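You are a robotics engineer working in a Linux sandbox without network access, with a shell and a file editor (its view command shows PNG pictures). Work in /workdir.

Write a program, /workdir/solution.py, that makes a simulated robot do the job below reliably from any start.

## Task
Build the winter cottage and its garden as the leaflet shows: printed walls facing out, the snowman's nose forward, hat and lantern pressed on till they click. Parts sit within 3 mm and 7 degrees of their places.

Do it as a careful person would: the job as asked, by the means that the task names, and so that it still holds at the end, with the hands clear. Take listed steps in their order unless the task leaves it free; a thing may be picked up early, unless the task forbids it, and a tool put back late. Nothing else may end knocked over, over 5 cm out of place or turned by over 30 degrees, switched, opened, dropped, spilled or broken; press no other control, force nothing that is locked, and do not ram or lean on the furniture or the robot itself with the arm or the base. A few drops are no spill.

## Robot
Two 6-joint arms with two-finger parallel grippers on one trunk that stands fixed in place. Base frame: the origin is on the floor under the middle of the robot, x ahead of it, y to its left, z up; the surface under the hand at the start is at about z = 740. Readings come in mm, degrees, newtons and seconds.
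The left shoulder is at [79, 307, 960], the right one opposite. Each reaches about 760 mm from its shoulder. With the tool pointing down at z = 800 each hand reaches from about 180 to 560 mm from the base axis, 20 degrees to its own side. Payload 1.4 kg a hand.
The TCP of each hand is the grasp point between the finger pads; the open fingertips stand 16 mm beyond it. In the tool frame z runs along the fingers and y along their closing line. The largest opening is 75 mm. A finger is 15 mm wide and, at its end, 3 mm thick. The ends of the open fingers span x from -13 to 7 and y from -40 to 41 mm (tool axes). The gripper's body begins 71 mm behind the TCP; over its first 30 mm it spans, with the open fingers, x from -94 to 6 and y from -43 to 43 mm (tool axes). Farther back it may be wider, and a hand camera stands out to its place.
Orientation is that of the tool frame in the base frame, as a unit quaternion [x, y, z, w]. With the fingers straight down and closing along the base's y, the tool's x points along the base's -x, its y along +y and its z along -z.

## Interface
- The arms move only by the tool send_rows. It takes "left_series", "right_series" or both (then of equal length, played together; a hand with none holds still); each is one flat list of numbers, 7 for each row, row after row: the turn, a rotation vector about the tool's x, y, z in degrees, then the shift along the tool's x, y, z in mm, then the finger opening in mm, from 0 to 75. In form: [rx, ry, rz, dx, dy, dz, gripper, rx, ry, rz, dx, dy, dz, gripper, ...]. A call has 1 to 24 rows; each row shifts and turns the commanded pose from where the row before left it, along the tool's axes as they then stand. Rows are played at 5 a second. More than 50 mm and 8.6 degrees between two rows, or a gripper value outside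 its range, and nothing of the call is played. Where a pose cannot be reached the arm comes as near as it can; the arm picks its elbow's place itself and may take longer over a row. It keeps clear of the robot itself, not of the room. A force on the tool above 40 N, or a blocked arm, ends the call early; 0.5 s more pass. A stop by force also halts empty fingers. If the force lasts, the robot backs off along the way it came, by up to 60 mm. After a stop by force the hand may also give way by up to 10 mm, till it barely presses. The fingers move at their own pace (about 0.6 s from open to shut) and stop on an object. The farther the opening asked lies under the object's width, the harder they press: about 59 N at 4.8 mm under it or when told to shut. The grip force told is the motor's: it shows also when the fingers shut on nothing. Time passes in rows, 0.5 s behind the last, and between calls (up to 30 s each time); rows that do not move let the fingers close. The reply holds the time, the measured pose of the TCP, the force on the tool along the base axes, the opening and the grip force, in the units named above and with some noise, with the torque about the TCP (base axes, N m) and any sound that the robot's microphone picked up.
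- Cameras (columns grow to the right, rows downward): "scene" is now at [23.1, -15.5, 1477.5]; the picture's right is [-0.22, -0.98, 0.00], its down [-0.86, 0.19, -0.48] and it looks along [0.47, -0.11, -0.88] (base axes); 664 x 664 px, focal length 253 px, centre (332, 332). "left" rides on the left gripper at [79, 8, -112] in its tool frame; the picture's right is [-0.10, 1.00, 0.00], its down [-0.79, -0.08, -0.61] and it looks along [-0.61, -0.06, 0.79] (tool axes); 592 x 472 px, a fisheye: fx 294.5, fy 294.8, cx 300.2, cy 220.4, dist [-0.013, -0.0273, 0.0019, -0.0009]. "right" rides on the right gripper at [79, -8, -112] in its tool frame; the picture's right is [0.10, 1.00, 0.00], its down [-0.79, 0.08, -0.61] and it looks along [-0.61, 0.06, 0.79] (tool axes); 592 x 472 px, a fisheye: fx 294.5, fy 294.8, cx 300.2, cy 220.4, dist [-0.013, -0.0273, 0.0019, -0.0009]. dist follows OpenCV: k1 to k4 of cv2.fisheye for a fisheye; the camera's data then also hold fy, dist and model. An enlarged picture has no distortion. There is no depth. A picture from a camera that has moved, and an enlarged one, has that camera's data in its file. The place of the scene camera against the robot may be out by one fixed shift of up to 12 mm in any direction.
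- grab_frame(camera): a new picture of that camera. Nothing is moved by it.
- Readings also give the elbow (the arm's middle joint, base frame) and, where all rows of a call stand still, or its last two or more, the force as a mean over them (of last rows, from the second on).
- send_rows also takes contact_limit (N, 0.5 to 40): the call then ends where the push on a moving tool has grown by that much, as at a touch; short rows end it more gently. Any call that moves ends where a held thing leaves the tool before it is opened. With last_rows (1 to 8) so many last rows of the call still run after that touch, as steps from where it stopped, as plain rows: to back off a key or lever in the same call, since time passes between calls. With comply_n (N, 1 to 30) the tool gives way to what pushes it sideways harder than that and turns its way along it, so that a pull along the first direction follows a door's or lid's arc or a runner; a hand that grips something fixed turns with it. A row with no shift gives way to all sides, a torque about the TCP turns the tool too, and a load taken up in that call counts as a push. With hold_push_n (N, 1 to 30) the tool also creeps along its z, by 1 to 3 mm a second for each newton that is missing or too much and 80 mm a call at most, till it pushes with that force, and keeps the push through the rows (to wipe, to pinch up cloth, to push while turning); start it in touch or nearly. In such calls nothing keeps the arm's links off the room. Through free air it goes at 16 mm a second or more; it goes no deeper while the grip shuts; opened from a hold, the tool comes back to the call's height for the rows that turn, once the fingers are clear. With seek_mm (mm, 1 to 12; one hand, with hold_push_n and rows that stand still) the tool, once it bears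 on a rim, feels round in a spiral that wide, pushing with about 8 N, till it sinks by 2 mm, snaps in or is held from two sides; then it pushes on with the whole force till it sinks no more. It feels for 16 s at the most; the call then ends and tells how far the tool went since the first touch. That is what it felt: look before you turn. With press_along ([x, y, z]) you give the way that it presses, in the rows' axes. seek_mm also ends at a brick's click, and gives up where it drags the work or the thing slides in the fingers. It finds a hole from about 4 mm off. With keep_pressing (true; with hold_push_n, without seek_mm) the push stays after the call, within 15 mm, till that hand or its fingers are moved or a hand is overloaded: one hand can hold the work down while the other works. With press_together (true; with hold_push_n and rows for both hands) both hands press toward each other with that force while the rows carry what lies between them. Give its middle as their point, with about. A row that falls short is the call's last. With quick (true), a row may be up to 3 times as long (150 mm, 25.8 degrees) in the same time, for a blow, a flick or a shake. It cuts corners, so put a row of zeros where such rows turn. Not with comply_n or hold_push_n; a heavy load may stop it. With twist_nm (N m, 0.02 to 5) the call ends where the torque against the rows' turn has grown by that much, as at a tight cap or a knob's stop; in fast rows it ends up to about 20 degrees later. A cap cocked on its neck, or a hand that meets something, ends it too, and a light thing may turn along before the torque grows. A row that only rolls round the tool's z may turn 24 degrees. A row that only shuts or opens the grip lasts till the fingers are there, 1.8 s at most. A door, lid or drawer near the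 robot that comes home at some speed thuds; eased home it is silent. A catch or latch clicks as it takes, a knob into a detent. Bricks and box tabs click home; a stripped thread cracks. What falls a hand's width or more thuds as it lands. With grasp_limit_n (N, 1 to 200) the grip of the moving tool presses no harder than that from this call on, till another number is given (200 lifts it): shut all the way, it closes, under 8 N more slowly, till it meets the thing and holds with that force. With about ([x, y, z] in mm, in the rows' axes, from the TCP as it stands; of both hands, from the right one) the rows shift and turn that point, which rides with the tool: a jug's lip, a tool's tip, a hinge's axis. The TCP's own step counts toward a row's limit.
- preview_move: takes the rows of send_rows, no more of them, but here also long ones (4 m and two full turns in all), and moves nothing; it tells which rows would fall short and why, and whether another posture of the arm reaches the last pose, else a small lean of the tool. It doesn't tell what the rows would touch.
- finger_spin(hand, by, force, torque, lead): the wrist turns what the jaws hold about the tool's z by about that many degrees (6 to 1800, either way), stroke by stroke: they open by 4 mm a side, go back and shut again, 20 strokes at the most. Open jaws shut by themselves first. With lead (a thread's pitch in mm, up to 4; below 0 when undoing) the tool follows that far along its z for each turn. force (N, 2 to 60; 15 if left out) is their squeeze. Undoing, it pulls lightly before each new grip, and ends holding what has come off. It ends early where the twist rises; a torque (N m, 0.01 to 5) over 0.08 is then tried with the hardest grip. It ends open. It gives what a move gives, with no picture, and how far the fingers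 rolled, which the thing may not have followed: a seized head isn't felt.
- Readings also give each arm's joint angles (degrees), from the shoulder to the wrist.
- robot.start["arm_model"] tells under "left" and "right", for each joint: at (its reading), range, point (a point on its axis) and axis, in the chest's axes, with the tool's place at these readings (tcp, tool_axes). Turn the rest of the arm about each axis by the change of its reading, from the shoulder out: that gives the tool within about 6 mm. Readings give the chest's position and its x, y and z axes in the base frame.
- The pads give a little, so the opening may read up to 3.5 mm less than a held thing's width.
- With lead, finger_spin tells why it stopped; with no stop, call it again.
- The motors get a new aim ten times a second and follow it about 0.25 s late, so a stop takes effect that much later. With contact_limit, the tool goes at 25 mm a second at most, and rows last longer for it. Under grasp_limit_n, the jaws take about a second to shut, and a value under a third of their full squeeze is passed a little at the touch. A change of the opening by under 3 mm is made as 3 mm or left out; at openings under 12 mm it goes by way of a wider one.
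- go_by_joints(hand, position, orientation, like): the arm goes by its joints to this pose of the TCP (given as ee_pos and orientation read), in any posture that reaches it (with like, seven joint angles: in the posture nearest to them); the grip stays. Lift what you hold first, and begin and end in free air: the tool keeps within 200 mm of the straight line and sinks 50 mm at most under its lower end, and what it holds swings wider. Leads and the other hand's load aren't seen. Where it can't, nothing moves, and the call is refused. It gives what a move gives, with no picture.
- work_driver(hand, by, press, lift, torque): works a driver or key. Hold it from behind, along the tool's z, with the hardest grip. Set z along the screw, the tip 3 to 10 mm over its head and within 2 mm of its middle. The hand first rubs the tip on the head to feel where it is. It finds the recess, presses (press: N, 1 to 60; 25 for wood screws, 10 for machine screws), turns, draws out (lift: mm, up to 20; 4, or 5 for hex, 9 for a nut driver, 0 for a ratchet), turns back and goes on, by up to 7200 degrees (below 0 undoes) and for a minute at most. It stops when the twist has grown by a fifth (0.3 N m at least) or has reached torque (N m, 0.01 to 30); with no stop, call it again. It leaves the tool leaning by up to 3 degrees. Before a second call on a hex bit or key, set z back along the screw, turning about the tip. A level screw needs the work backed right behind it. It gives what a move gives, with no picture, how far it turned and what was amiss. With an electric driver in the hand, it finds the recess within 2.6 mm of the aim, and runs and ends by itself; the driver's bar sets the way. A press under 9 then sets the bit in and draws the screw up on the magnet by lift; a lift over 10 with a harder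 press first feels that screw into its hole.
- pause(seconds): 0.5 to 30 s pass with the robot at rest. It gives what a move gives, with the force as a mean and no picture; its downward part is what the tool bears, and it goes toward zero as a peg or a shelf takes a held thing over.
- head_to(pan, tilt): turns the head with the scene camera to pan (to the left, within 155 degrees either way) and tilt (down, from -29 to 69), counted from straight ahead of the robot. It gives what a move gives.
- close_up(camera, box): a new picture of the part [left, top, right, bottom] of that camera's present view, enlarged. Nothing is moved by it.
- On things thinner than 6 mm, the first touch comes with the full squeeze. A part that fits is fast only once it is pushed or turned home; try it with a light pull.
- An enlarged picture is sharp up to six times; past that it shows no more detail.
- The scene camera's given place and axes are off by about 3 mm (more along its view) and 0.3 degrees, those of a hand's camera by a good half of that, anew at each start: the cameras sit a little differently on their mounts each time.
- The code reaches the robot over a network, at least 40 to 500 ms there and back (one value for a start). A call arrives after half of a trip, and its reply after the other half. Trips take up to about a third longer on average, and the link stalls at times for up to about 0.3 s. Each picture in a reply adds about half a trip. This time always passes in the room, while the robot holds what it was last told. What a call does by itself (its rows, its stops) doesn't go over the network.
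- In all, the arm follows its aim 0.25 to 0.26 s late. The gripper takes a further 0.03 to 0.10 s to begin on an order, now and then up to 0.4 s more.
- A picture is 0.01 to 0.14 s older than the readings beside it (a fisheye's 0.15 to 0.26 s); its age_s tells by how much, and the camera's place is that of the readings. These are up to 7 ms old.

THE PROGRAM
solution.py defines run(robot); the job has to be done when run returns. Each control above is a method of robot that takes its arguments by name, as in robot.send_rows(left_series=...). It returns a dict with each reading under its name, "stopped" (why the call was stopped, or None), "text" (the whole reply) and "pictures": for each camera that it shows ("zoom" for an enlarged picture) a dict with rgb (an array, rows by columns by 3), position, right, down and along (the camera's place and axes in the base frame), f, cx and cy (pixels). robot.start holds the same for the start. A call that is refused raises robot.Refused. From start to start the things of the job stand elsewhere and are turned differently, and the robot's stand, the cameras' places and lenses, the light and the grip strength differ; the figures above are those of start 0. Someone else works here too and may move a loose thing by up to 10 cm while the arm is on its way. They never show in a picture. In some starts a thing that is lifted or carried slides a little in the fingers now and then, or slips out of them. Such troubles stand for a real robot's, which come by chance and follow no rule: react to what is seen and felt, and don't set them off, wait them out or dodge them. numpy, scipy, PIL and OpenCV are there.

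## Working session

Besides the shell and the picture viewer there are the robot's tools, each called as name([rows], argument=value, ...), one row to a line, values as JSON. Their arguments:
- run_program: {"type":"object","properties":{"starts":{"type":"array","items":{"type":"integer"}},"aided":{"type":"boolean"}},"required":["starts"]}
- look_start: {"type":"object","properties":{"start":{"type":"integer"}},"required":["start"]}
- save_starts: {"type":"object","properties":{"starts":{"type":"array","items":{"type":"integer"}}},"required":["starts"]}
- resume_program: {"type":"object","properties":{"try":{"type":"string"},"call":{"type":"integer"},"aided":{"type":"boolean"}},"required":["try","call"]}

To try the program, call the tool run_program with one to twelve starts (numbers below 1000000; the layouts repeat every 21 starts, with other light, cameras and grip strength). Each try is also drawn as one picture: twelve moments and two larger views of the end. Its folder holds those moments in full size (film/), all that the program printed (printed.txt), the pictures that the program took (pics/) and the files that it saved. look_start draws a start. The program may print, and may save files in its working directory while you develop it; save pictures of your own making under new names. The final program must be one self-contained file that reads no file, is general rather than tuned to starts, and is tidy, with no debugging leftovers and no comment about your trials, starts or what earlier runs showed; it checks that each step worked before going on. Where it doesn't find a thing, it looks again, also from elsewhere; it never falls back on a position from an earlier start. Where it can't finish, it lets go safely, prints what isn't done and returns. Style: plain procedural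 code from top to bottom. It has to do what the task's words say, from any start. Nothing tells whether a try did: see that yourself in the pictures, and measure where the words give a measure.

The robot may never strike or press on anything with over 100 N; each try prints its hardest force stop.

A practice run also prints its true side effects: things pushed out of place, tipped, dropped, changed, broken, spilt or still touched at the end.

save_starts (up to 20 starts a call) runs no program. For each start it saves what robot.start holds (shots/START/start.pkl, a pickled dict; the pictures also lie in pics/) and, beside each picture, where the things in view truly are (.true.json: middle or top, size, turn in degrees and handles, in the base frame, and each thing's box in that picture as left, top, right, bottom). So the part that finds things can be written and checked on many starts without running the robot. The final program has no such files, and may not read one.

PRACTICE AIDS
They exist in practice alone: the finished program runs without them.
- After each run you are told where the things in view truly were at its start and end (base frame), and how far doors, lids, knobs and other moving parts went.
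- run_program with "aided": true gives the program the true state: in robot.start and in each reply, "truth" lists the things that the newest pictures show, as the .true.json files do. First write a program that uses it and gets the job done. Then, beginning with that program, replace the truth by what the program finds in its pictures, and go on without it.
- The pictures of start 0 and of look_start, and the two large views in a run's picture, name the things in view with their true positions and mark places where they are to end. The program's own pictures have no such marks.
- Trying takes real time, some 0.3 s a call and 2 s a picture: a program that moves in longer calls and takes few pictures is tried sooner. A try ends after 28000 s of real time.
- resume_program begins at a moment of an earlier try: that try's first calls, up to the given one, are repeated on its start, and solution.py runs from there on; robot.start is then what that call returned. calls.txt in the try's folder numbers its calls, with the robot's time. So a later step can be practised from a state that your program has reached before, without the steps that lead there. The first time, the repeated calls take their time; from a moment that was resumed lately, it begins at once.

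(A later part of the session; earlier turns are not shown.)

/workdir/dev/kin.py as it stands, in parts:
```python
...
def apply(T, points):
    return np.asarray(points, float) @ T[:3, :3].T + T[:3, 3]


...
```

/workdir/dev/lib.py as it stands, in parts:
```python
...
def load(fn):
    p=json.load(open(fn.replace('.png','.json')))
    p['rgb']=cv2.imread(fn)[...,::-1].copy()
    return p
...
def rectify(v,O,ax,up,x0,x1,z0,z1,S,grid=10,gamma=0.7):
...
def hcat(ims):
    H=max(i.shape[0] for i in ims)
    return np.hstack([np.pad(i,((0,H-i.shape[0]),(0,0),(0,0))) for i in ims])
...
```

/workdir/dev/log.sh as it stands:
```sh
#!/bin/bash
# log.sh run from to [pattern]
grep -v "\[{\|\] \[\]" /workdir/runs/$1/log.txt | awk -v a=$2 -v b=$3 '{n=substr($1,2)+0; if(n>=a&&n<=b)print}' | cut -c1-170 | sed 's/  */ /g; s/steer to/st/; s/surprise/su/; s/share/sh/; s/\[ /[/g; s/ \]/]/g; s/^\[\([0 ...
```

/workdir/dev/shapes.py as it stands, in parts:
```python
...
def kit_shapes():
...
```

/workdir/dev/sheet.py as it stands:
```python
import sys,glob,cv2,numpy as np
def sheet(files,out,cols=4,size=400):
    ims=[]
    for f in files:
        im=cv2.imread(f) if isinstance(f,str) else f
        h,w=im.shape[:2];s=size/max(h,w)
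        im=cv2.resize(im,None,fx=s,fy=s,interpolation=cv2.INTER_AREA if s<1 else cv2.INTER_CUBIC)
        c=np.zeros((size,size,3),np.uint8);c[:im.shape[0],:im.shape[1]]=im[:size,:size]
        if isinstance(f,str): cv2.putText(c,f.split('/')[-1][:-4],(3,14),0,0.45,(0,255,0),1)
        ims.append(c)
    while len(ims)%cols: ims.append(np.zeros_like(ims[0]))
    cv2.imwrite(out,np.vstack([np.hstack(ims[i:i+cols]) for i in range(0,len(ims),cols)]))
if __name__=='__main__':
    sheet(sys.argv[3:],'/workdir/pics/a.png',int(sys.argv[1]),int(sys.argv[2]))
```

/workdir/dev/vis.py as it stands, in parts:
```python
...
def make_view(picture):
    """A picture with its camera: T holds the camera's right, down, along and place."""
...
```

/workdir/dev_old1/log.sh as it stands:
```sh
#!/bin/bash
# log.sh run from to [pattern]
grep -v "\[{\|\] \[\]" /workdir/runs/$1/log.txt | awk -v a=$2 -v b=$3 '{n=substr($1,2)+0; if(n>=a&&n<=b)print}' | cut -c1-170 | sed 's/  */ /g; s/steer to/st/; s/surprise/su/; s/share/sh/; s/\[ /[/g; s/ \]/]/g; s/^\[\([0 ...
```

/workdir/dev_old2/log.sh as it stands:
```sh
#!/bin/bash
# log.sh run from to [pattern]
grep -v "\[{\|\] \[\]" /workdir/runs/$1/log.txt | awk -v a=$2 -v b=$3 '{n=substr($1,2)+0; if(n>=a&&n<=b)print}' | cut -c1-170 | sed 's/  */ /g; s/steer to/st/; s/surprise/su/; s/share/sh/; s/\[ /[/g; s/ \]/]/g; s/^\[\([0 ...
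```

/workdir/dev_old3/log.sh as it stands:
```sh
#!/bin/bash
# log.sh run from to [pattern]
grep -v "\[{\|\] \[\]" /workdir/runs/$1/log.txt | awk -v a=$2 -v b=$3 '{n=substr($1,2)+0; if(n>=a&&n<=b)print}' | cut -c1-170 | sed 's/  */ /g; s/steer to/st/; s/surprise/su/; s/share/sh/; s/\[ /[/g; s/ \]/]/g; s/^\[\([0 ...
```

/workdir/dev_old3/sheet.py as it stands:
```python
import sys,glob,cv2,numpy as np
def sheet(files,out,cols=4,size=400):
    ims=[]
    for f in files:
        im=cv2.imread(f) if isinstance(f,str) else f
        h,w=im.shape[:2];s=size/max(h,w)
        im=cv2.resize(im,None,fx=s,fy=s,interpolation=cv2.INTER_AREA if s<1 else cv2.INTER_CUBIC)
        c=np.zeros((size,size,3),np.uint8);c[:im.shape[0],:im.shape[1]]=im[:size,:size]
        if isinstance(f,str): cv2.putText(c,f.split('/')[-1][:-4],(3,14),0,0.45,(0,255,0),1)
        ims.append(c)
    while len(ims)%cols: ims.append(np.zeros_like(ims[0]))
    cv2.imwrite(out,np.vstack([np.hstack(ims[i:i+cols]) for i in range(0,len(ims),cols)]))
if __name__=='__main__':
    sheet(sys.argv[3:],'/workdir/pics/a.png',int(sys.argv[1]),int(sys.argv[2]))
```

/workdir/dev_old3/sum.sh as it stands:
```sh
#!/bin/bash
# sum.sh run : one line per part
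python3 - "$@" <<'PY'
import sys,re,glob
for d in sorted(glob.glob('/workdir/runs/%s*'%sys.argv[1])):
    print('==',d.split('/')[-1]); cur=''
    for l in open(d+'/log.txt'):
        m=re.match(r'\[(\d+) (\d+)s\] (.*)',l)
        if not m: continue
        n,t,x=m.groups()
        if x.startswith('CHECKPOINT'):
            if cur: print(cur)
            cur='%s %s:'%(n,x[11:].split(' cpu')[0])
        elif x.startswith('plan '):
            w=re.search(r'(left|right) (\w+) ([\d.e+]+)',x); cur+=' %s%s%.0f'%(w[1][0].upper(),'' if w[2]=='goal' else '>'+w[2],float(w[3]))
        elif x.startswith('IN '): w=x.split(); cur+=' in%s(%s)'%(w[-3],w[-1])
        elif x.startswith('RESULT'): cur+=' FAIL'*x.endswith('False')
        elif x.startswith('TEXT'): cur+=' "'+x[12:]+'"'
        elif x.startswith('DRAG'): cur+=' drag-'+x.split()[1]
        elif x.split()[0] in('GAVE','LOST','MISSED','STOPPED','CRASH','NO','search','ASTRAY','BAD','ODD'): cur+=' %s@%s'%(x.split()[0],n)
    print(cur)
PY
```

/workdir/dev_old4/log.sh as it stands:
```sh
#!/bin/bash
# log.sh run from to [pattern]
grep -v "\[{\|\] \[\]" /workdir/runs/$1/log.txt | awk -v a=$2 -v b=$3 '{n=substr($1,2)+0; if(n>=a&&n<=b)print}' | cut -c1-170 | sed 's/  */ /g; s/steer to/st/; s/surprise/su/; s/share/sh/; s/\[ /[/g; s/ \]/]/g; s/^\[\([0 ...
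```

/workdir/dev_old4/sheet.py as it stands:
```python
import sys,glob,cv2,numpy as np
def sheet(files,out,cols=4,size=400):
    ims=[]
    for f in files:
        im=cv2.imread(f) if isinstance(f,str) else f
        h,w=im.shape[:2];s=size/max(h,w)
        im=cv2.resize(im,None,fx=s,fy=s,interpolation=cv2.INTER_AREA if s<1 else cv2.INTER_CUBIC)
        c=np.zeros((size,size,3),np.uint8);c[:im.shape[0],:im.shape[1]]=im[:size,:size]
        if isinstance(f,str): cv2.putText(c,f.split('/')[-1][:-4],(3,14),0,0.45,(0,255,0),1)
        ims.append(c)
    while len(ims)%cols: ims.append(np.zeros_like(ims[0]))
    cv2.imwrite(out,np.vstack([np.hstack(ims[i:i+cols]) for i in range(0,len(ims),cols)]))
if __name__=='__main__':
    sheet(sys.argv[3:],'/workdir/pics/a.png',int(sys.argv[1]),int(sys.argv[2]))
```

View /workdir/pics/a.png

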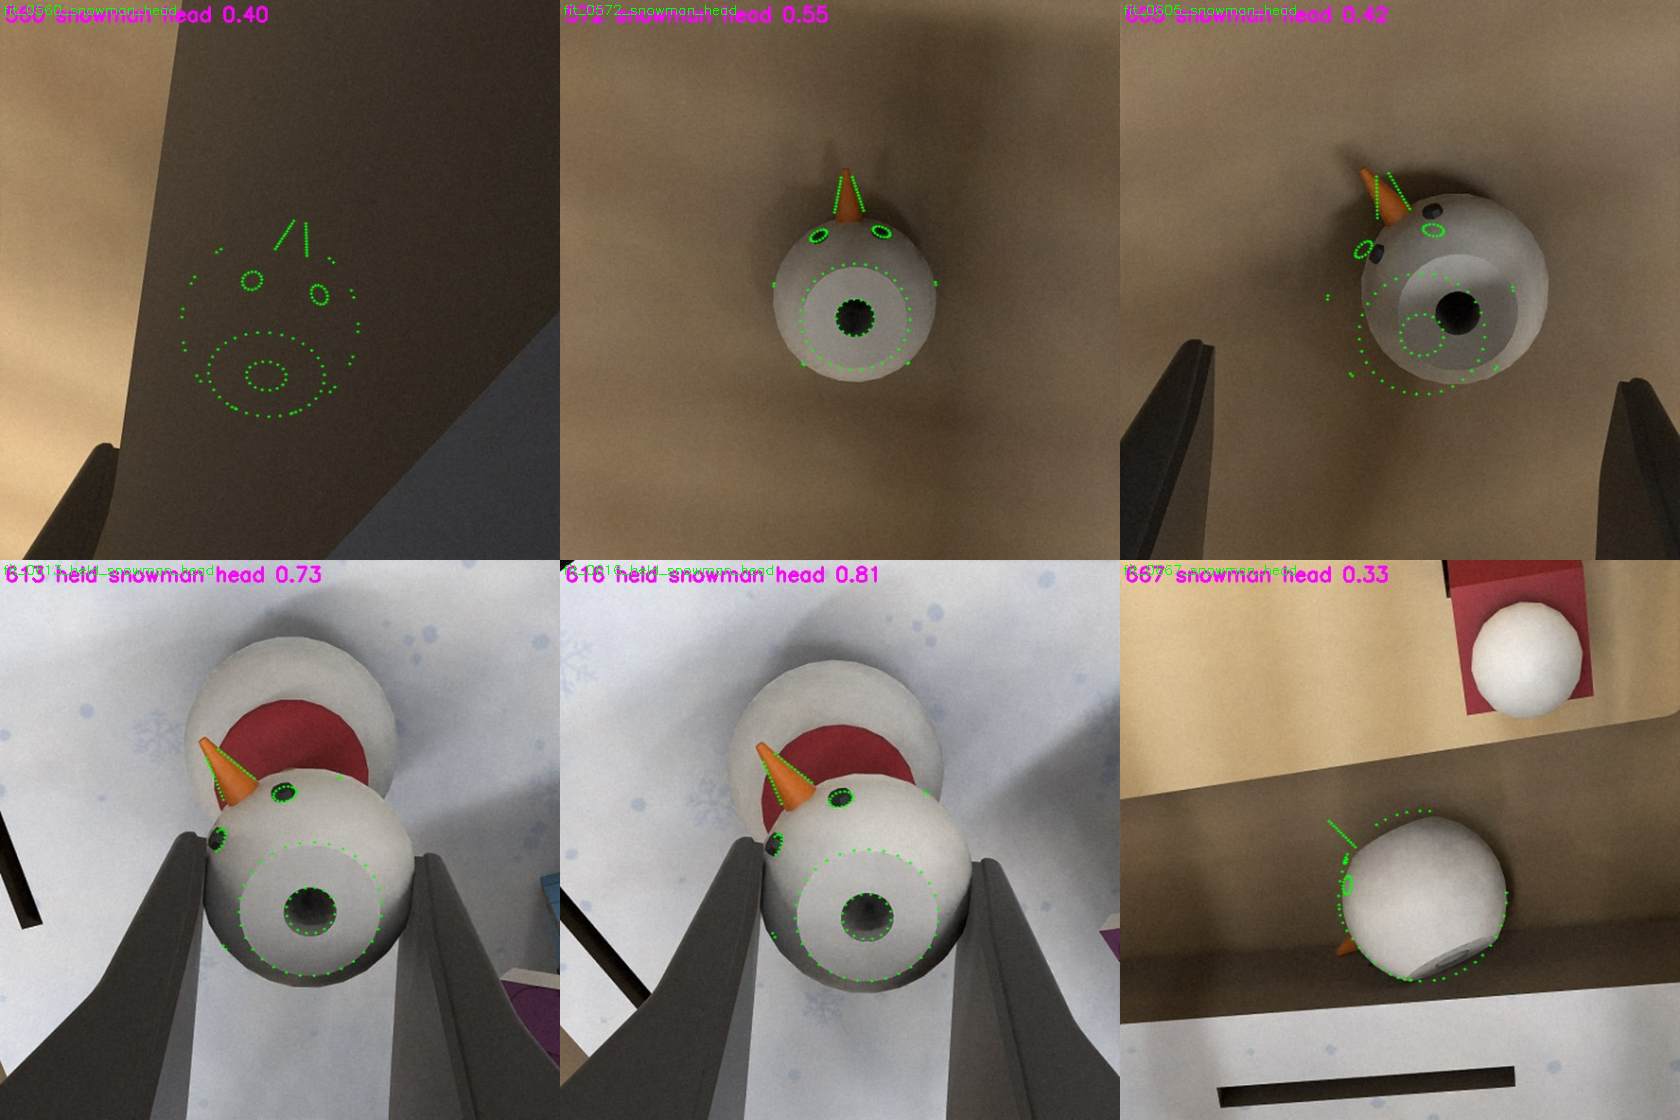

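```bash
cd /workdir/dev; cat geo.py | sed -n 1,175p; sed -n 60,194p vis.py
```

```text
# ---------------------------------------------------------------- shapes

def solid(points):
    """A convex piece: its faces as half-spaces, and a sphere around it."""
    points = np.asarray(points, float)
    faces = np.unique(ConvexHull(points).equations.round(5), axis=0)
    centre = (points.min(0) + points.max(0)) / 2
    return {"normals": faces[:, :3], "offsets": faces[:, 3], "centre": centre, "corners": points,
            "radius": np.linalg.norm(points - centre, axis=1).max()}


def box(x0, x1, y0, y1, z0, z1):
    return np.array([[x, y, z] for x in (x0, x1) for y in (y0, y1) for z in (z0, z1)], float)


def ring(r, z, n=24, centre=(0, 0)):
    a = np.arange(n) * 2 * np.pi / n
    return np.stack([centre[0] + r * np.cos(a), centre[1] + r * np.sin(a), np.full(n, float(z))], 1)


def line_marks(a, b, step=2.0, bright=(0, 0, 0), trim=0.6):
    """Points along a straight edge, as rows of: point, tangent, way to the brighter side (zero if unknown)."""
    a, b = np.asarray(a, float), np.asarray(b, float)
    length = np.linalg.norm(b - a)
    n = max(2, int(round(length / step)))
    trim = min(trim, length / 4)
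    t = (b - a) / length
    points = a + np.outer(trim + (np.arange(n) + 0.5) / n * (length - 2 * trim), t)
    return np.hstack([points, np.tile(t, (n, 1)), np.tile(bright, (n, 1))])


def loop_marks(corners, step=2.0, bright=0):
    """Edges of a closed outline; for a level, counter-clockwise one, bright is +1 inside or -1 outside."""
    corners = np.asarray(corners, float)
    marks = []
    for a, b in zip(corners, np.roll(corners, -1, 0)):
        inward = np.cross([0, 0, 1], b - a) / np.linalg.norm(b - a)
        marks.append(line_marks(a, b, step, bright * inward))
    return np.vstack(marks)


def circle_marks(r, z, centre=(0, 0), step=2.0, bright=0):
    n = max(16, int(2 * np.pi * r / step))
    out = ring(1, 0, n)
    return np.hstack([ring(r, z, n, centre), np.cross([0, 0, 1], out), -bright * out])


def rectangle(cx, cy, lx, ly, z):
    return [(cx - lx / 2, cy - ly / 2, z), (cx + lx / 2, cy - ly / 2, z),
            (cx + lx / 2, cy + ly / 2, z), (cx - lx / 2, cy + ly / 2, z)]


def surface_points(corners, step):
    """Points with normals spread over the faces of a convex piece."""
    hull = ConvexHull(corners)
    rows = []
    for triangle, face in zip(hull.simplices, hull.equations):
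        a, b, c = hull.points[triangle]
        n = int(np.ceil(max(np.linalg.norm(b - a), np.linalg.norm(c - a), np.linalg.norm(c - b)) / step * 1.5))
        i, j = np.nonzero(np.add.outer(np.arange(n + 1), np.arange(n + 1)) <= n)
        points = a + np.outer(i / n, b - a) + np.outer(j / n, c - a)
        rows.append(np.hstack([points, np.tile(face[:3], (len(i), 1))]))
    rows = np.vstack(rows)
    return rows[np.unique(np.round(rows[:, :3] / step + 0.21), axis=0, return_index=True)[1]]


def whole(solids, marks, contour, skin, materials):
    corners = np.vstack([piece["corners"] for piece in solids])
    centre = (corners.min(0) + corners.max(0)) / 2
    return {"solids": solids, "marks": np.vstack([np.zeros((0, 9))] + list(marks)), "skin": skin,
            "contour": np.array(contour, float).reshape(-1, 4), "materials": np.array(materials, "U6"),
            "corners": corners, "centre": centre, "radius": np.linalg.norm(corners - centre, axis=1).max()}


def shape(pieces, marks=(), contour=(), step=3.0):
    """pieces: (corners of a convex piece, its material); marks: edges; contour: profile of the round faces."""
    solids = [solid(corners) for corners, _ in pieces]
    skin, materials = [], []
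    for corners, material in pieces:
        rows = surface_points(corners, step)
        rows = rows[distance_to(solids, rows[:, :3] + 0.4 * rows[:, 3:]) > 0]
        skin.append(rows)
        materials += [material] * len(rows)
    return whole(solids, marks, contour, np.vstack(skin), materials)


def turned_shape(sections, circles, pieces=(), marks=(), step=2.0):
    """A round part. sections: convex (radius, height) profiles with materials; circles: its sharp rims."""
    contour, pieces = [], list(pieces)
    for profile, material in sections:
        pieces.append((np.vstack([ring(r, z, 20) for r, z in profile]), material))
        for (r0, z0), (r1, z1) in zip(profile, profile[1:]):
            length = np.hypot(r1 - r0, z1 - z0)
            n = max(1, int(round(length / 1.2)))
            for t in (np.arange(n) + 0.5) / n:
                contour.append((r0 + t * (r1 - r0), z0 + t * (z1 - z0), (z1 - z0) / length, (r0 - r1) / length))
    marks = list(marks) + [circle_marks(r, z, step=1.4) for r, z in circles]
    return shape(pieces, marks, contour, step)


def joined(members):
    """One shape made of several (shape, pose)."""
    marks, skin, solids = [], [], []
    for form, T in members:
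        R = T[:3, :3].T
        marks.append(np.hstack([apply(T, form["marks"][:, :3]), form["marks"][:, 3:6] @ R, form["marks"][:, 6:] @ R]))
        skin.append(np.hstack([apply(T, form["skin"][:, :3]), form["skin"][:, 3:] @ R]))
        solids += [solid(apply(T, piece["corners"])) for piece in form["solids"]]
    return whole(solids, marks, [], np.vstack(skin), np.hstack([form["materials"] for form, _ in members]))


def distance_to(solids, points):
    """Distance of each point from the nearest piece (negative inside; never too large)."""
    best = np.full(len(points), np.inf)
    for piece in solids:
        best = np.minimum(best, (points @ piece["normals"].T + piece["offsets"]).max(1))
    return best


def hidden(solids, eye, points, grow):
    """Which points are hidden from the eye by the pieces, these grown by so many mm."""
    out = np.zeros(len(points), bool)
    rays = points - eye
    squares = (rays * rays).sum(1)
    for piece in solids:
        t = np.clip(rays @ (piece["centre"] - eye) / squares, 0, 1)
        near = np.linalg.norm(eye + t[:, None] * rays - piece["centre"], axis=1) < piece["radius"] + abs(grow)
        near = np.nonzero(near & ~out)[0]
        if len(near) == 0:
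            continue
        start = piece["normals"] @ eye + piece["offsets"] - grow
        slope = rays[near] @ piece["normals"].T
        slope[np.abs(slope) < 1e-9] = 1e-9
        t = -start / slope
        enter = np.where(slope < 0, t, 0).max(1)
        leave = np.where(slope > 0, t, 1).min(1)
        out[near] = np.maximum(enter, 0) < np.minimum(leave, 1)
    return out


def covered(screens, eye, points):
    """screens: (shape, pose, margin) of everything that may stand in the way."""
    out = np.zeros(len(points), bool)
    rays = points - eye
    squares = (rays * rays).sum(1)
    for form, T, margin in screens:
        middle = apply(T, form["centre"]) - eye
        t = np.clip(rays @ middle / squares, 0, 1)
        near = np.nonzero(~out & (np.linalg.norm(t[:, None] * rays - middle, axis=1) < form["radius"] + abs(margin)))[0]
        if len(near):
            back = inv(T)
            out[near] = hidden(form["solids"], apply(back, eye), apply(back, points[near]), margin)
    return out


def visible_marks(form, T, eye, screens=()):
    """The edges of a shape at pose T that the eye sees, in the base frame."""
    local = apply(inv(T), eye)
    marks = [form["marks"]]
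    if len(form["contour"]):
        r, z, nr, nz = form["contour"].T
        c = (nr * r + nz * (z - local[2])) / np.maximum(nr * np.hypot(local[0], local[1]), 1e-9)
        ok = np.abs(c) < 0.98
        for sign in (-1, 1):
            a = np.arctan2(local[1], local[0]) + sign * np.arccos(c[ok])
            points = np.stack([r[ok] * np.cos(a), r[ok] * np.sin(a), z[ok]], 1)
            tangents = np.cross(np.stack([nr[ok] * np.cos(a), nr[ok] * np.sin(a), nz[ok]], 1), points - local)
            tangents /= np.linalg.norm(tangents, axis=1, keepdims=True)
            marks.append(np.hstack([points, tangents, 0 * points]))
    marks = np.vstack(marks)
    marks = marks[~hidden(form["solids"], local, marks[:, :3], -0.08)]
    marks = np.hstack([apply(T, marks[:, :3]), marks[:, 3:6] @ T[:3, :3].T, marks[:, 6:] @ T[:3, :3].T])
    return marks[~covered(screens, eye, marks[:, :3])]
    scale = np.linalg.norm(flow, axis=(1, 2)) / np.sqrt(2)
    normal = np.stack([-tangent[:, 1], tangent[:, 0]], 1) / np.maximum(length, 1e-9)[:, None]
    side = np.sign(np.einsum("ni,nij,nj->n", normal, flow, marks[:, 6:]))
    normal[side < 0] *= -1
    motion = np.concatenate([flow, np.cross((marks[:, :3] - pivot)[:, None, :], flow)], 2)
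    ok = in_picture(view, uv) & (length > 0.25 * scale)
    return {"uv": uv[ok], "normal": normal[ok], "signed": side[ok] != 0, "motion": motion[ok], "scale": scale[ok]}


def edge_maps(rgb, shrink):
    """Edge strength (0 to 1) across 8 directions, then of a rise in brightness along 16."""
    tone = np.log(cv2.GaussianBlur(rgb, (0, 0), 0.7) + 30)
    tone = cv2.resize(tone, None, fx=1 / shrink, fy=1 / shrink, interpolation=cv2.INTER_AREA)
    tone = cv2.transform(tone, 2.2 * np.eye(3) - 0.4)
    gx, gy = (cv2.Sobel(tone, cv2.CV_32F, *d, scale=0.25) for d in ((1, 0), (0, 1)))
    xx, xy, yy, lx, ly = (cv2.transform(a, np.full((1, 3), 1 / 3)) for a in (gx * gx, gx * gy, gy * gy, gx, gy))
    maps = []
    for k in range(24):
        c, s = float(np.cos(k * np.pi / 8)), float(np.sin(k * np.pi / 8))
        along = np.sqrt(np.abs(s * s * xx - 2 * c * s * xy + c * c * yy))
        if k < 8:
            e = np.maximum(np.sqrt(np.abs(c * c * xx + 2 * c * s * xy + s * s * yy)) - along, 0)
        else:
            e = np.maximum(-c * lx - s * ly - along, 0)
        maps.append(cv2.GaussianBlur(e * e / (e * e + (0.1 if k < 8 else 0.25) ** 2), (0, 0), 0.8))
    return np.array(maps)


def coarse_search(views, edges, cov):
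    """The twist within the covariance that lays most edge points on edges of the pictures."""
    rng = np.random.default_rng(0)
    sizes, axes = np.linalg.eigh(cov)
    root = axes * np.sqrt(sizes.clip(0))
    parts = []
    for view, e in zip(views, edges):
        if len(e["uv"]) < 5:
            continue
        keep = rng.permutation(len(e["uv"]))[:220]
        k = np.round(np.arctan2(e["normal"][keep, 1], e["normal"][keep, 0]) * 8 / np.pi).astype(int)
        motion = (e["motion"][keep] @ root).astype(np.float32)
        reach = np.sqrt((motion ** 2).sum((1, 2)).mean())
        low = np.maximum(e["uv"].min(0) - 3 * reach - 16, 0).astype(int)
        high = (e["uv"].max(0) + 3 * reach + 16).astype(int)
        parts.append((view["rgb"][low[1]:high[1], low[0]:high[0]], (e["uv"][keep] - low).astype(np.float32), motion,
                      np.where(e["signed"][keep], 8 + k % 16, k % 8), reach, {}))
    if not parts:
        return np.zeros(6)
    width, best = 1.0, np.zeros((1, 6))
    for count in (2500, 900, 600, 500, 400):
        tries = best[rng.integers(len(best), size=count)] + width * rng.standard_normal((count, 6))
        tries[:len(best)] = best
        score = -0.006 * (tries ** 2).sum(1)
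        for rgb, uv, motion, channel, reach, maps in parts:
            least = np.log2(max(rgb.shape) / 450)
            shrink = int(2 ** np.clip(np.round(max(least, np.log2(reach * width / 3.5 + 1e-6))), 0, 3))
            if shrink not in maps:
                maps[shrink] = edge_maps(rgb, shrink)
            at = (uv[:, :, None] + motion @ tries.T.astype(np.float32) + 0.5) / shrink
            u = np.clip(at[:, 0].astype(int), 0, maps[shrink].shape[2] - 1)
            v = np.clip(at[:, 1].astype(int), 0, maps[shrink].shape[1] - 1)
            score += maps[shrink][channel[:, None], v, u].sum(0) / sum(len(p[1]) for p in parts)
        best = tries[np.argsort(-score)[:max(4, count // 80)]]
        width *= 0.42
    return root @ best[0]


def nearest_edges(view, e, reach):
    """For each edge point, the distance along its normal to the best edge within reach, and that edge's strength."""
    steps = np.arange(-np.ceil(reach) - 1.5, np.ceil(reach) + 1.6, 0.5)
    along = e["normal"][:, ::-1] * [1, -1]
    line = e["uv"][:, None] + steps[None, :, None] * e["normal"][:, None]
    profile = sum(sample(view["rgb"], line + t * along[:, None]) for t in (-1, 0, 1)) / 3
    profile = gaussian_filter1d(profile, 1.2, axis=1, mode="nearest")
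    rise = (profile[:, 2:] - profile[:, :-2]) / (profile.mean(1, keepdims=True) + 30)
    strength = np.where(e["signed"][:, None], np.maximum(rise.mean(2), 0), np.sqrt(rise.mean(2) ** 2 + 5 * rise.var(2)))
    steps = steps[1:-1]
    peak = (strength[:, 1:-1] >= strength[:, :-2]) & (strength[:, 1:-1] > strength[:, 2:])
    worth = peak * strength[:, 1:-1] / (strength[:, 1:-1] + 0.06) * np.exp(-0.5 * (steps[1:-1] / (0.8 * reach)) ** 2)
    k = worth.argmax(1) + 1
    a, b, c = (strength[np.arange(len(k)), k + d] for d in (-1, 0, 1))
    offset = steps[k] + 0.25 * (a - c) / np.minimum(a - 2 * b + c, -1e-9)
    return np.clip(offset, -reach - 1, reach + 1), np.where(worth.max(1) > 0, b, 0)


def fit(views, find_marks, T, pivot, cov, search=True):
    """Fits edges to pictures, starting at pose T with the covariance cov about the pivot.

    find_marks(view, T) gives the visible edge points. Returns the pose, its covariance and the share of points on edges.
    """
    pivot = np.asarray(pivot, float)
    twist = np.zeros(6)
    if search:
        edges = [picture_edges(view, find_marks(view, T), pivot) for view in views]
        twist = coarse_search(views, edges, cov)
    prior = np.linalg.inv(cov + 1e-12 * np.eye(6))
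    for reach in (4, 3, 2.5, 2, 2):
        now = shifted(T, pivot, twist)
        rows, offsets, weights, units = [np.zeros((0, 6))], [[]], [[]], [[]]
        for view in views:
            e = picture_edges(view, find_marks(view, now), pivot + twist[:3])
            if len(e["uv"]) < 5:
                continue
            unit = max(1.0, 0.22 * np.median(e["scale"]))
            offset, strength = nearest_edges(view, e, reach * unit)
            rows.append(np.einsum("ni,nij->nj", e["normal"], e["motion"]) / unit)
            offsets.append(offset / unit)
            weights.append(strength ** 2 / (strength ** 2 + np.where(e["signed"], 0.05, 0.02) ** 2))
            units.append(np.full(len(offset), min(1.0, 150 / len(offset))))
        rows, offsets, weights, units = np.vstack(rows), np.hstack(offsets), np.hstack(weights), np.hstack(units)
        step = np.zeros(6)
        for _ in range(4):
            left = offsets - rows @ step
            w = units * weights / (1 + (left / (0.25 * reach)) ** 2) ** 2
            info = rows.T @ (w[:, None] * rows) + prior
            step = np.linalg.solve(info, rows.T @ (w * offsets) - prior @ twist)
        twist = twist + step
    share = float(np.mean(weights * (np.abs(offsets - rows @ step) < 1.0))) if len(rows) else 0.0
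    return {"T": shifted(T, pivot, twist), "cov": np.linalg.inv(info), "share": share, "count": len(rows),
            "twist": twist, "surprise": float(np.sqrt(twist @ prior @ twist))}


def mosaic(views):
    """Joins enlarged pictures, taken from one place, into one view."""
    f = max(view["f"] for view in views)
    spans = np.array([(np.array([[0, 0], view["rgb"].shape[1::-1]]) - (view["cx"], view["cy"])) * f / view["f"]
                      for view in views])
    low = np.floor(spans[:, 0].min(0))
    size = tuple(int(n) for n in spans[:, 1].max(0) - low)
    rgb = np.zeros(size[::-1] + (3,), np.float32)
    for view, span in zip(views, spans):
        k = f / view["f"]
        shift = span[0] - low + (k - 1) * PIXEL_CENTRE
        cv2.warpAffine(view["rgb"], np.array([[k, 0, shift[0]], [0, k, shift[1]]]), size, rgb, cv2.INTER_LINEAR,
                       cv2.BORDER_TRANSPARENT)
    return {"T": views[0]["T"], "rgb": rgb, "f": f, "fy": f, "cx": -low[0], "cy": -low[1], "dist": None}
```

```bash
cd /workdir; ls runs/029_start22/pics | head -8; ls runs/029_start22/pics | wc -l; cat > /tmp/fits.py <<'E'
exec(open('/workdir/dev/lib.py').read())
def entries(run):
    L=pickle.load(open(run+'/fits.pkl','rb'))
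    fs=[f for f in sorted(glob.glob(run+'/pics/*.png'),key=lambda f:int(os.path.basename(f).split('_')[0])) if not os.path.basename(f).startswith('000')]
    for e in L:
        e['run']=run; e['file']=fs[e['pic']-1] if e['pic']-1<len(fs) else None; e['files']=fs
    return L
def view_of(e,back=0):
    return dict(make_view(load(e['files'][e['pic']-1-back])),T=e['cam'])
FORMS=kit_shapes()
def say(*a): pass
E
cat > /tmp/a.py <<'E'
exec(open('/tmp/fits.py').read())
A=sum((entries(r) for r in sorted(glob.glob('/workdir/runs/029_*'))),[])
ims=[]
for name in ('green tree','teal tree','gold tree'):
    C=[]
    for e in A:
        if e['tag']==name and e['share']>0.42 and e['T'][2,2]>0.999 and e['file'] and 'zoom' in e['file']:
            d=e['cam'][:3,3]-apply(e['T'],(0,0,45)); C.append((np.degrees(np.arctan2(d[2],np.hypot(*d[:2]))),e,d))
    C.sort(key=lambda c:c[0])
    for el,e,d in C[:2]:
        print(name,el,np.linalg.norm(d),e['run'],e['n'],e['share'])
        ax=np.cross((0,0,1),d);ax/=np.linalg.norm(ax)
        ims.append(rectify(view_of(e),e['T'][:3,3],ax,(0,0,1),-20,20,-5,102,8,grid=5,gamma=0.55))
cv2.imwrite('/workdir/pics/a.png',hcat(ims))
E
python3 /tmp/a.py
```

```text
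000_left.json
000_left.png
000_right.json
000_right.png
000_scene.json
000_scene.png
008_scene.json
008_scene.png
464
green tree 15.38375374687354 151.61449520650072 /workdir/runs/029_start36 960 0.4205365910974513
green tree 16.46543102886945 193.88858094875255 /workdir/runs/029_start33 763 0.49405288780380235
teal tree 16.36676270924234 195.10134567041845 /workdir/runs/029_start49 838 0.5291004322704213
teal tree 16.520096494825346 188.3837449103887 /workdir/runs/029_start32 785 0.55603142913875
gold tree 19.00454024815864 227.75133925415213 /workdir/runs/029_start32 789 0.6242908972340477
gold tree 19.222227405926876 233.04622196771558 /workdir/runs/029_start33 772 0.6263407768765089
```

View /workdir/pics/a.png

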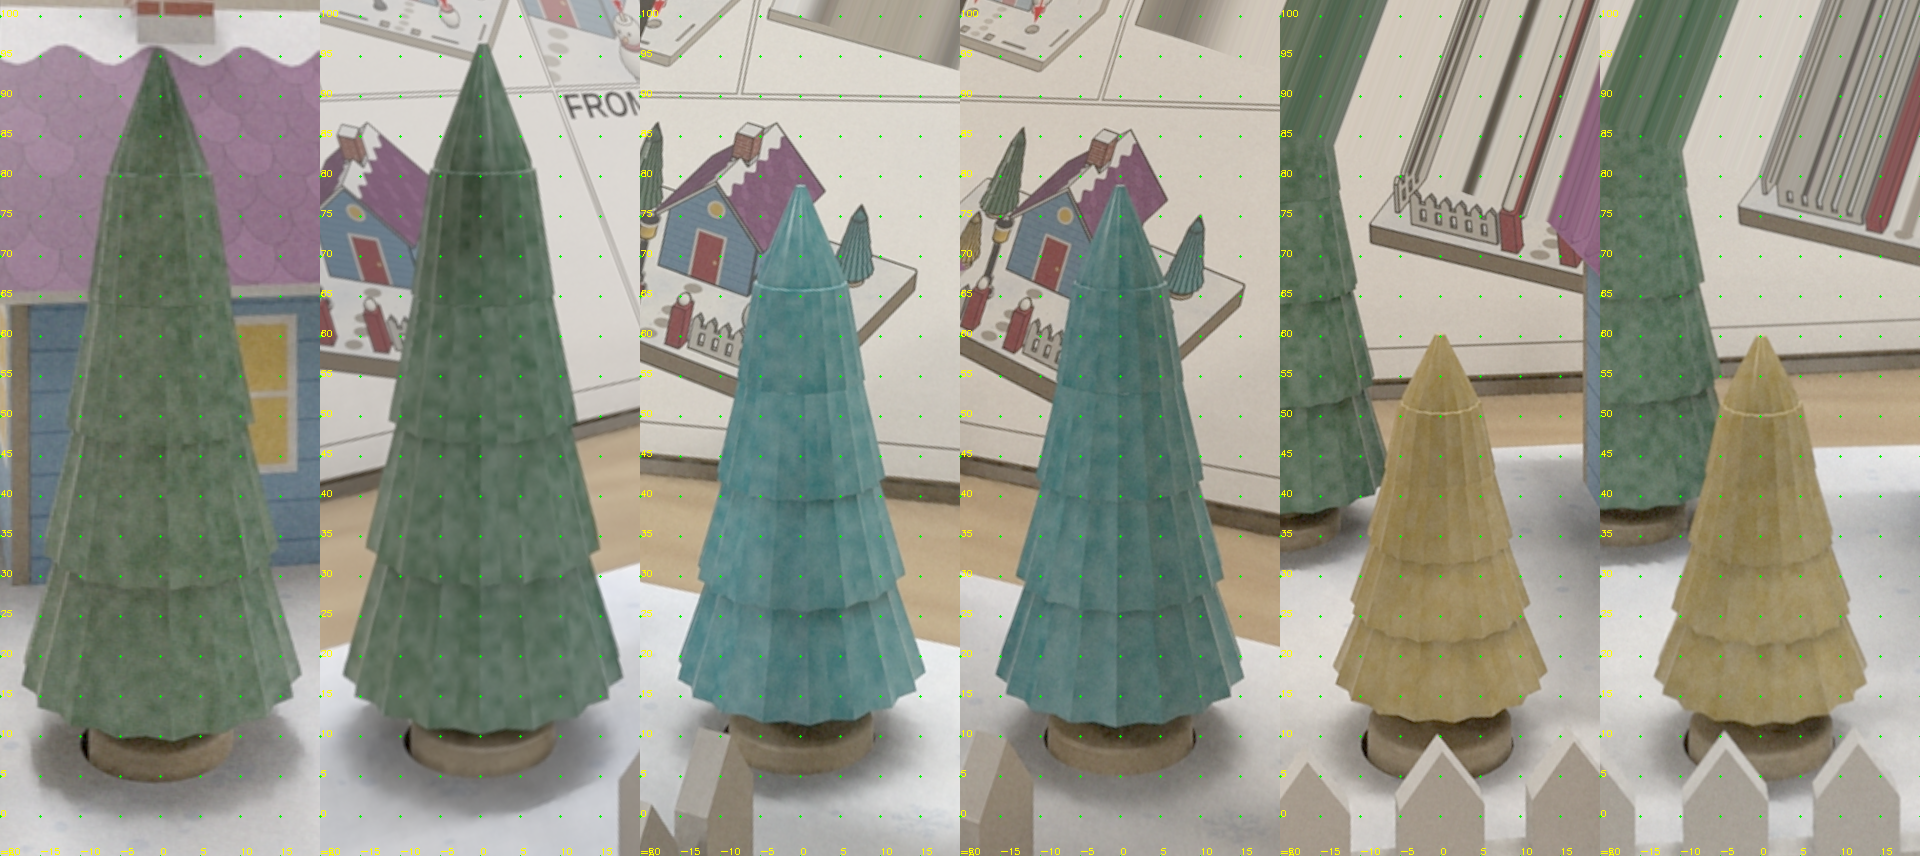

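```bash
cd /workdir; dev/sum.sh 029_start29 | sed 's/ other@[0-9]*//g' | cut -c1-200; dev/log.sh 029_start29 601 640 "plan|lamp|search|SLID|IN|BAD|st |dip|touch|grip|other|LOST|MISS" | cut -c1-118 | head -30; dev/log.sh 029_start29 0 55 "lamp" | cut -c1-118
```

```text
== 029_start29
139 side wall 1: L>base14 in1(-0.1) R3 STOPPED@180 "thud" LOST@182 search@208 search@213 search@215 search@217 search@220 search@225 search@227 search@229 search@231 search@233 search@237 search@240 s
256 side wall 2: L6 SLID@314 NODIP@326 GAVE@349 in0(-0.1) L4 in1(0.1)
399 roof: BAD@425 search@434 search@437 search@439 search@442 search@446 search@449 search@451 search@455 search@459 search@461 search@464 search@468 search@470 search@472 search@476 search@481 search
567 snowman body: R1 MISSED@574 R3 in0(-1.4)
601 lamp post: R4 MISSED@609 R7 LOST@623 search@632 "thud" search@637 R20 R5 search@654 search@656 search@661 search@663 search@669 search@676 R>None31 R7 GAVE@766 L2 SLID@816 SLID@827 SLID@
866 lantern: FAIL
1077 review: FAIL FAIL
1124 end: 2668
601 CHECKPOINT lamp post cpu 68 MB 238
601 plan lamp post right goal 3.5 [-4. 67. 56. 18. 94. 5.]
605 fit lamp post sh 0.62 n 216 col 0.62 su 3.3 d [-3.6 1.6 -2.8] [-0. 0.5 0.1]
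605 vs lamp post true-mine [-2.6 -0. 3.] tilt 0/1 yaw -152/0 foot,top [3.1 3.]
608 gripped lamp post 3.9 53.7
609 MISSED lamp post
613 plan lamp post right goal 7.1 [-10. 72. 47. 24. 63. -31.]
616 fit lamp post sh 0.51 n 215 col 0.63 su 2.6 d [-2.3 -1.1 -1.9] [-0.1 0.1 -0.1]
619 gripped lamp post 4.7 52.8
623 LOST lamp post 4.7
632 search lamp post None 0.2 [358.48 -430.62 739.98] None
635 fit lamp post sh 0.30 n 194 col 0.35 su 1.1 d [0.9 0.8 -0.] [0. -0.1 0.]
635 vs lamp post true-mine [-87.3 -173.2 -27.9] tilt 94/0 yaw -142/0 foot,top [-4.9 -49.9]
635 other lamp post 0.21 against 0.18 [17. 35. 93.]
637 search lamp post [680.1 -343.35 740.] 0.2 [636.61 -637.15 748.93] None
640 fit lamp post sh 0.33 n 209 col 0.50 su 0.2 d [-0.1 -0.1 -0.2] [0. 0. -0.]
640 vs lamp post true-mine [-337.5 8.4 -1.2] tilt 94/91 yaw -142/-46 foot,top [-4.5 2.3]
640 other lamp post 0.17 against 0.27 [169. 138. 91.]
640 plan lamp post right goal 20.4 [-27. 70. 56. 9. 101. 11.]
12 survey lamp post 0.62 None [687. -350. 740.]
```

```bash
cd /workdir; dev/log.sh 029_start33 380 520 "body|head|st |IN" | cut -c1-118 | grep -v "^[0-9]* st " | head -40; dev/log.sh 029_start33 775 800 "body|head|hat" | cut -c1-118
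```

```text
385 CHECKPOINT snowman body cpu 44 MB 225
385 plan snowman body right goal 6.3 [-14. 72. 50. 8. 95. 4.]
389 fit snowman body sh 0.71 n 202 col 0.79 su 0.3 d [0. 0.4 -0.1] [0. -0.1 0.]
389 vs snowman body true-mine [-2.9 -1.6 0.4] tilt 0/0 yaw -114/0 foot,top [0.1 -0.4]
394 gripped snowman body 27.4 22.0
402 fit held snowman body sh 0.70 n 170 col 0.00 su 1.5 d [0.2 0.1 -0.8] [-0.4 1.7 -0.]
402 vs snowman body true-mine [-0.2 0. 0.7] tilt 0/3 yaw -81/34 foot,top [0.8 0.9]
411 IN snowman body attempt 0 high -1.7
416 fit snowman body sh 0.72 n 163 col 0.60 su 0.8 d [-0.4 0.2 -0.4] [0.1 -0.4 0.]
416 vs snowman body true-mine [-0.5 0.6 0.7] tilt 0/0 yaw -81/-87 foot,top [0.5 -0.1]
416 check snowman body shift 0.6 angle 0.5 True
416 RESULT snowman body True
417 CHECKPOINT lamp post cpu 45 MB 225
417 plan lamp post right goal 1.2 [21. 25. 126. 29. 90. 1.]
420 fit lamp post sh 0.66 n 200 col 0.58 su 2.8 d [-2.2 -1.9 -0.2] [0.3 -0. -0.]
422 gripped lamp post 9.8 29.8
427 fit held lamp post sh 0.64 n 102 col 0.00 su 0.9 d [-0.3 0.1 0.4] [0.9 0.1 0.]
438 IN lamp post attempt 0 high -1.3
443 fit lamp post sh 0.63 n 163 col 0.58 su 1.1 d [-0.5 -0.4 -0.2] [0.1 -0.3 -0.]
443 check lamp post shift 0.7 angle 0.3 True
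443 RESULT lamp post True
444 CHECKPOINT lantern cpu 46 MB 225
456 fit lamp post sh 0.71 n 63 col 0.00 su 0.2 d [-0. 0. -0.] [0. 0. -0.]
459 fit lamp post sh 0.60 n 53 col 0.00 su 0.2 d [-0. 0. -0.] [0. 0. -0.]
467 fit lamp post sh 0.58 n 64 col 0.00 su 0.3 d [0. -0. -0.] [0. 0. -0.]
475 fit lamp post sh 0.60 n 53 col 0.00 su 0.1 d [-0. 0. 0.] [-0. 0. -0.]
483 IN lantern attempt 2 high -0.9
489 CHECKPOINT snowman head cpu 49 MB 225
489 plan snowman head right None 17.7 [1. 72. 47. 55. 71. 107.]
493 fit snowman head sh 0.50 n 107 col 0.74 su 0.2 d [-0.2 -0. -0.1] [-0. 0. -0.3]
493 vs snowman head true-mine [-0.4 -0.3 0.6] tilt 0/0 yaw 154/155 foot,top [0.1 0.1]
498 gripped snowman head 19.9 22.2
503 fit held snowman head sh 0.55 n 109 col 0.00 su 0.9 d [0. -0.5 -0.6] [0.2 -0.3 -2.9]
503 vs snowman head true-mine [-0.6 -0.4 0.1] tilt 1/1 yaw -32/-33 foot,top [0.7 0.4]
508 plan snowman head right goal 2.4 [23. 23. 132. 16. 84. -37.]
511 fit snowman head sh 0.72 n 123 col 0.73 su 0.5 d [-0.2 0.4 -0.1] [0. -0. 1.]
511 vs snowman head true-mine [-1.1 -0.4 0.6] tilt 0/0 yaw -29/-29 foot,top [0.1 0.]
514 gripped snowman head 20.4 22.0
519 fit snowman body sh 0.80 n 114 col 0.57 su 1.7 d [-0.2 0.7 0.] [-0. -0. 0.]
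519 vs snowman body true-mine [-0.8 0.1 0.2] tilt 0/0 yaw -81/33 foot,top [-0. -0.5]
778 fit snowman head sh 0.36 n 19 col 0.08 su 2.5 d [0.2 1.5 1.9] [-0.2 0.2 -19.2]
778 vs snowman head true-mine [5.1 -0.7 1.1] tilt 15/0 yaw -83/47 foot,top [-2.4 4.6]
781 fit snowman head sh 0.27 n 71 col 0.07 su 1.4 d [0.1 -0.6 1.] [-0.1 0.2 12.5]
781 vs snowman head true-mine [11. 0.3 2.] tilt 15/0 yaw -83/-74 foot,top [-1.5 5.5]
785 fit snowman head sh 0.22 n 30 col 0.00 su 0.3 d [0. 0.2 -0.1] [-0. 0. -2.9]
785 vs snowman head true-mine [11.1 -0.5 3.1] tilt 15/0 yaw -83/-90 foot,top [-0.4 6.6]
788 fit snowman head sh 0.32 n 74 col 0.02 su 1.0 d [0.2 -0.1 1.3] [-0. 0.3 0.2]
788 vs snowman head true-mine [11. -0.2 1.7] tilt 15/0 yaw -83/-87 foot,top [-1.8 5.2]
788 BAD snowman head 0
796 search snowman head None 0.16 [678.63 -152.86 740.01] None
800 fit snowman head sh 0.38 n 68 col 0.29 su 2.5 d [-1.4 3.1 -1.1] [0. 0.1 -3.2]
800 vs snowman head true-mine [-234.2 -66.2 51.6] tilt 15/0 yaw -83/116 foot,top [48.1 55.]
800 other snowman head 0.47 against 0.17 [31. 31. 6.]
```

```bash
cd /workdir; grep -h "gripped lamp post" runs/029*/log.txt | awk '{printf "%s/%s ", $6,$7}'; echo; dev/log.sh 029_start33 519 575 "body|head|hat|st |IN|snap|dip|touch" | cut -c1-118; R=runs/029_start29; python3 dev/sheet.py 3 480 $R/fit_0605_lamp* $R/fit_0616_lamp* runs/029_start33/fit_0781_sn*
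```

```text
9.9/31.7 3.9/53.7 4.7/52.8 9.8/31.7 9.8/30.0 9.8/29.7 9.9/32.8 9.9/31.9 9.8/29.8 9.7/30.5 9.6/31.6 9.6/34.5 9.6/33.4 9.6/29.8 9.6/34.0 
519 fit snowman body sh 0.80 n 114 col 0.57 su 1.7 d [-0.2 0.7 0.] [-0. -0. 0.]
519 vs snowman body true-mine [-0.8 0.1 0.2] tilt 0/0 yaw -81/33 foot,top [-0. -0.5]
519 fit held snowman head sh 0.77 n 114 col 0.00 su 1.0 d [0.3 0.3 -0.7] [-0. 0.7 0.2]
519 vs snowman head true-mine [-1.2 -0.4 1.] tilt 1/1 yaw -87/-87 foot,top [0.6 1.4]
522 fit snowman body sh 0.81 n 110 col 0.14 su 0.1 d [-0. 0. 0.] [0. -0. -0.]
522 vs snowman body true-mine [-0.8 0.1 0.2] tilt 0/0 yaw -81/33 foot,top [-0. -0.5]
522 fit held snowman head sh 0.74 n 114 col 0.00 su 0.9 d [0.3 0.2 -0.6] [0.1 0.6 0.2]
522 vs snowman head true-mine [-1.3 -0.7 0.4] tilt 2/1 yaw -87/-87 foot,top [-0. 0.8]
524 dip to [0 0 24 0 0] off [-1.4 -0.1 19.8]
525 st [-1.4 -0.1 18.] off [-3.1 -0.9 16.1] [4.8, 1.2, -0.5] 20.4
526 st [0. 0. 9.1] off [-2.2 1.1 6.5] [-3.8, -1.6, 2.6] 20.4
527 st [-1.1 0.6 -2.] off [-0.3 -0.1 -1.4] [-2.6, -0.5, 6.2] 20.4
527 IN snowman head attempt 0 high -1.4
532 fit snowman head sh 0.70 n 102 col 0.12 su 0.9 d [0.3 -0.1 0.5] [-0.1 0.4 -2.3]
532 vs snowman head true-mine [-1. -0.5 0.5] tilt 0/0 yaw -87/-86 foot,top [0.1 -0.]
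532 check snowman head shift 0.6 angle 0.8 True
532 RESULT snowman head True
533 CHECKPOINT hat cpu 53 MB 225
533 plan hat right goal 2.3 [-31. 20. 137. 18. 91. 9.]
537 fit hat sh 0.86 n 112 col 0.64 su 1.3 d [-1.3 0.6 -0.1] [0. 0. -0.]
539 gripped hat 12.9 35.8
544 fit snowman body sh 0.56 n 36 col 0.44 su 0.7 d [0.1 -0.3 -0.] [0. 0. 0.]
544 vs snowman body true-mine [0.2 0.4 0.2] tilt 0/0 yaw -82/33 foot,top [-0. -0.5]
544 fit held hat sh 0.83 n 40 col 0.00 su 0.5 d [0.3 0.4 -0.] [0.1 -0.1 -0.]
547 fit snowman body sh 0.77 n 39 col 0.42 su 0.9 d [-0.2 -0.3 -0.] [0. -0. 0.]
547 vs snowman body true-mine [0.4 0.6 0.2] tilt 0/0 yaw -82/33 foot,top [-0. -0.5]
547 fit held hat sh 0.92 n 40 col 0.00 su 0.7 d [0.3 0.3 -0.] [0.4 -0.6 0.]
553 dip to [0 0 7 0 0] off [-1. 0.2 5.3]
554 st [-1. 0.2 1.] off [2.2 -0.9 5.7] [1.0, -1.3, 2.7] 12.9
554 touch -0.9 trim [0.4 -0. -0.8]
555 st [1.7 -1. 13.] off [0. -1.1 12.3] [-6.2, -1.3, -0.1] 12.9
558 fit snowman body sh 0.84 n 39 col 0.02 su 1.0 d [0.4 0.1 0.] [0. 0. 0.]
558 vs snowman body true-mine [0. -0.5 0.2] tilt 0/0 yaw -82/33 foot,top [-0. -0.5]
558 fit held hat sh 0.90 n 40 col 0.00 su 0.7 d [0.3 0.3 -0.1] [0.3 -0.6 0.]
560 dip to [0 0 7 0 0] off [-1.1 0.1 3.6]
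561 st [-1.1 0.1 1.] off [0.1 -0.2 2.] [4.9, 1.6, 1.3] 12.9
562 st [0. -0.1 -2.] off [1.1 -1. 0.7] [-4.0, -1.8, 4.9] 12.9
563 TEXT heard: snap
563 st [0.5 -0.5 -1.] off [0.5 0.3 0.1] [-4.1, -0.9, 2.7] 12.9
563 IN hat attempt 1 high 0.1
568 fit hat sh 0.81 n 113 col 0.55 su 1.4 d [0.7 -0.1 0.5] [0.1 0.1 -0.]
568 check hat shift 0.9 angle 0.1 True
568 RESULT hat True
569 CHECKPOINT gate post 1 cpu 55 MB 225
569 plan gate post 1 right goal 2.5 [-8. 24. 129. -3. 86. -7.]
572 fit gate post 1 sh 0.90 n 94 col 0.82 su 0.8 d [-0.5 0.2 -0.] [0. -0.5 -0.]
575 gripped gate post 1 11.4 25.3
```

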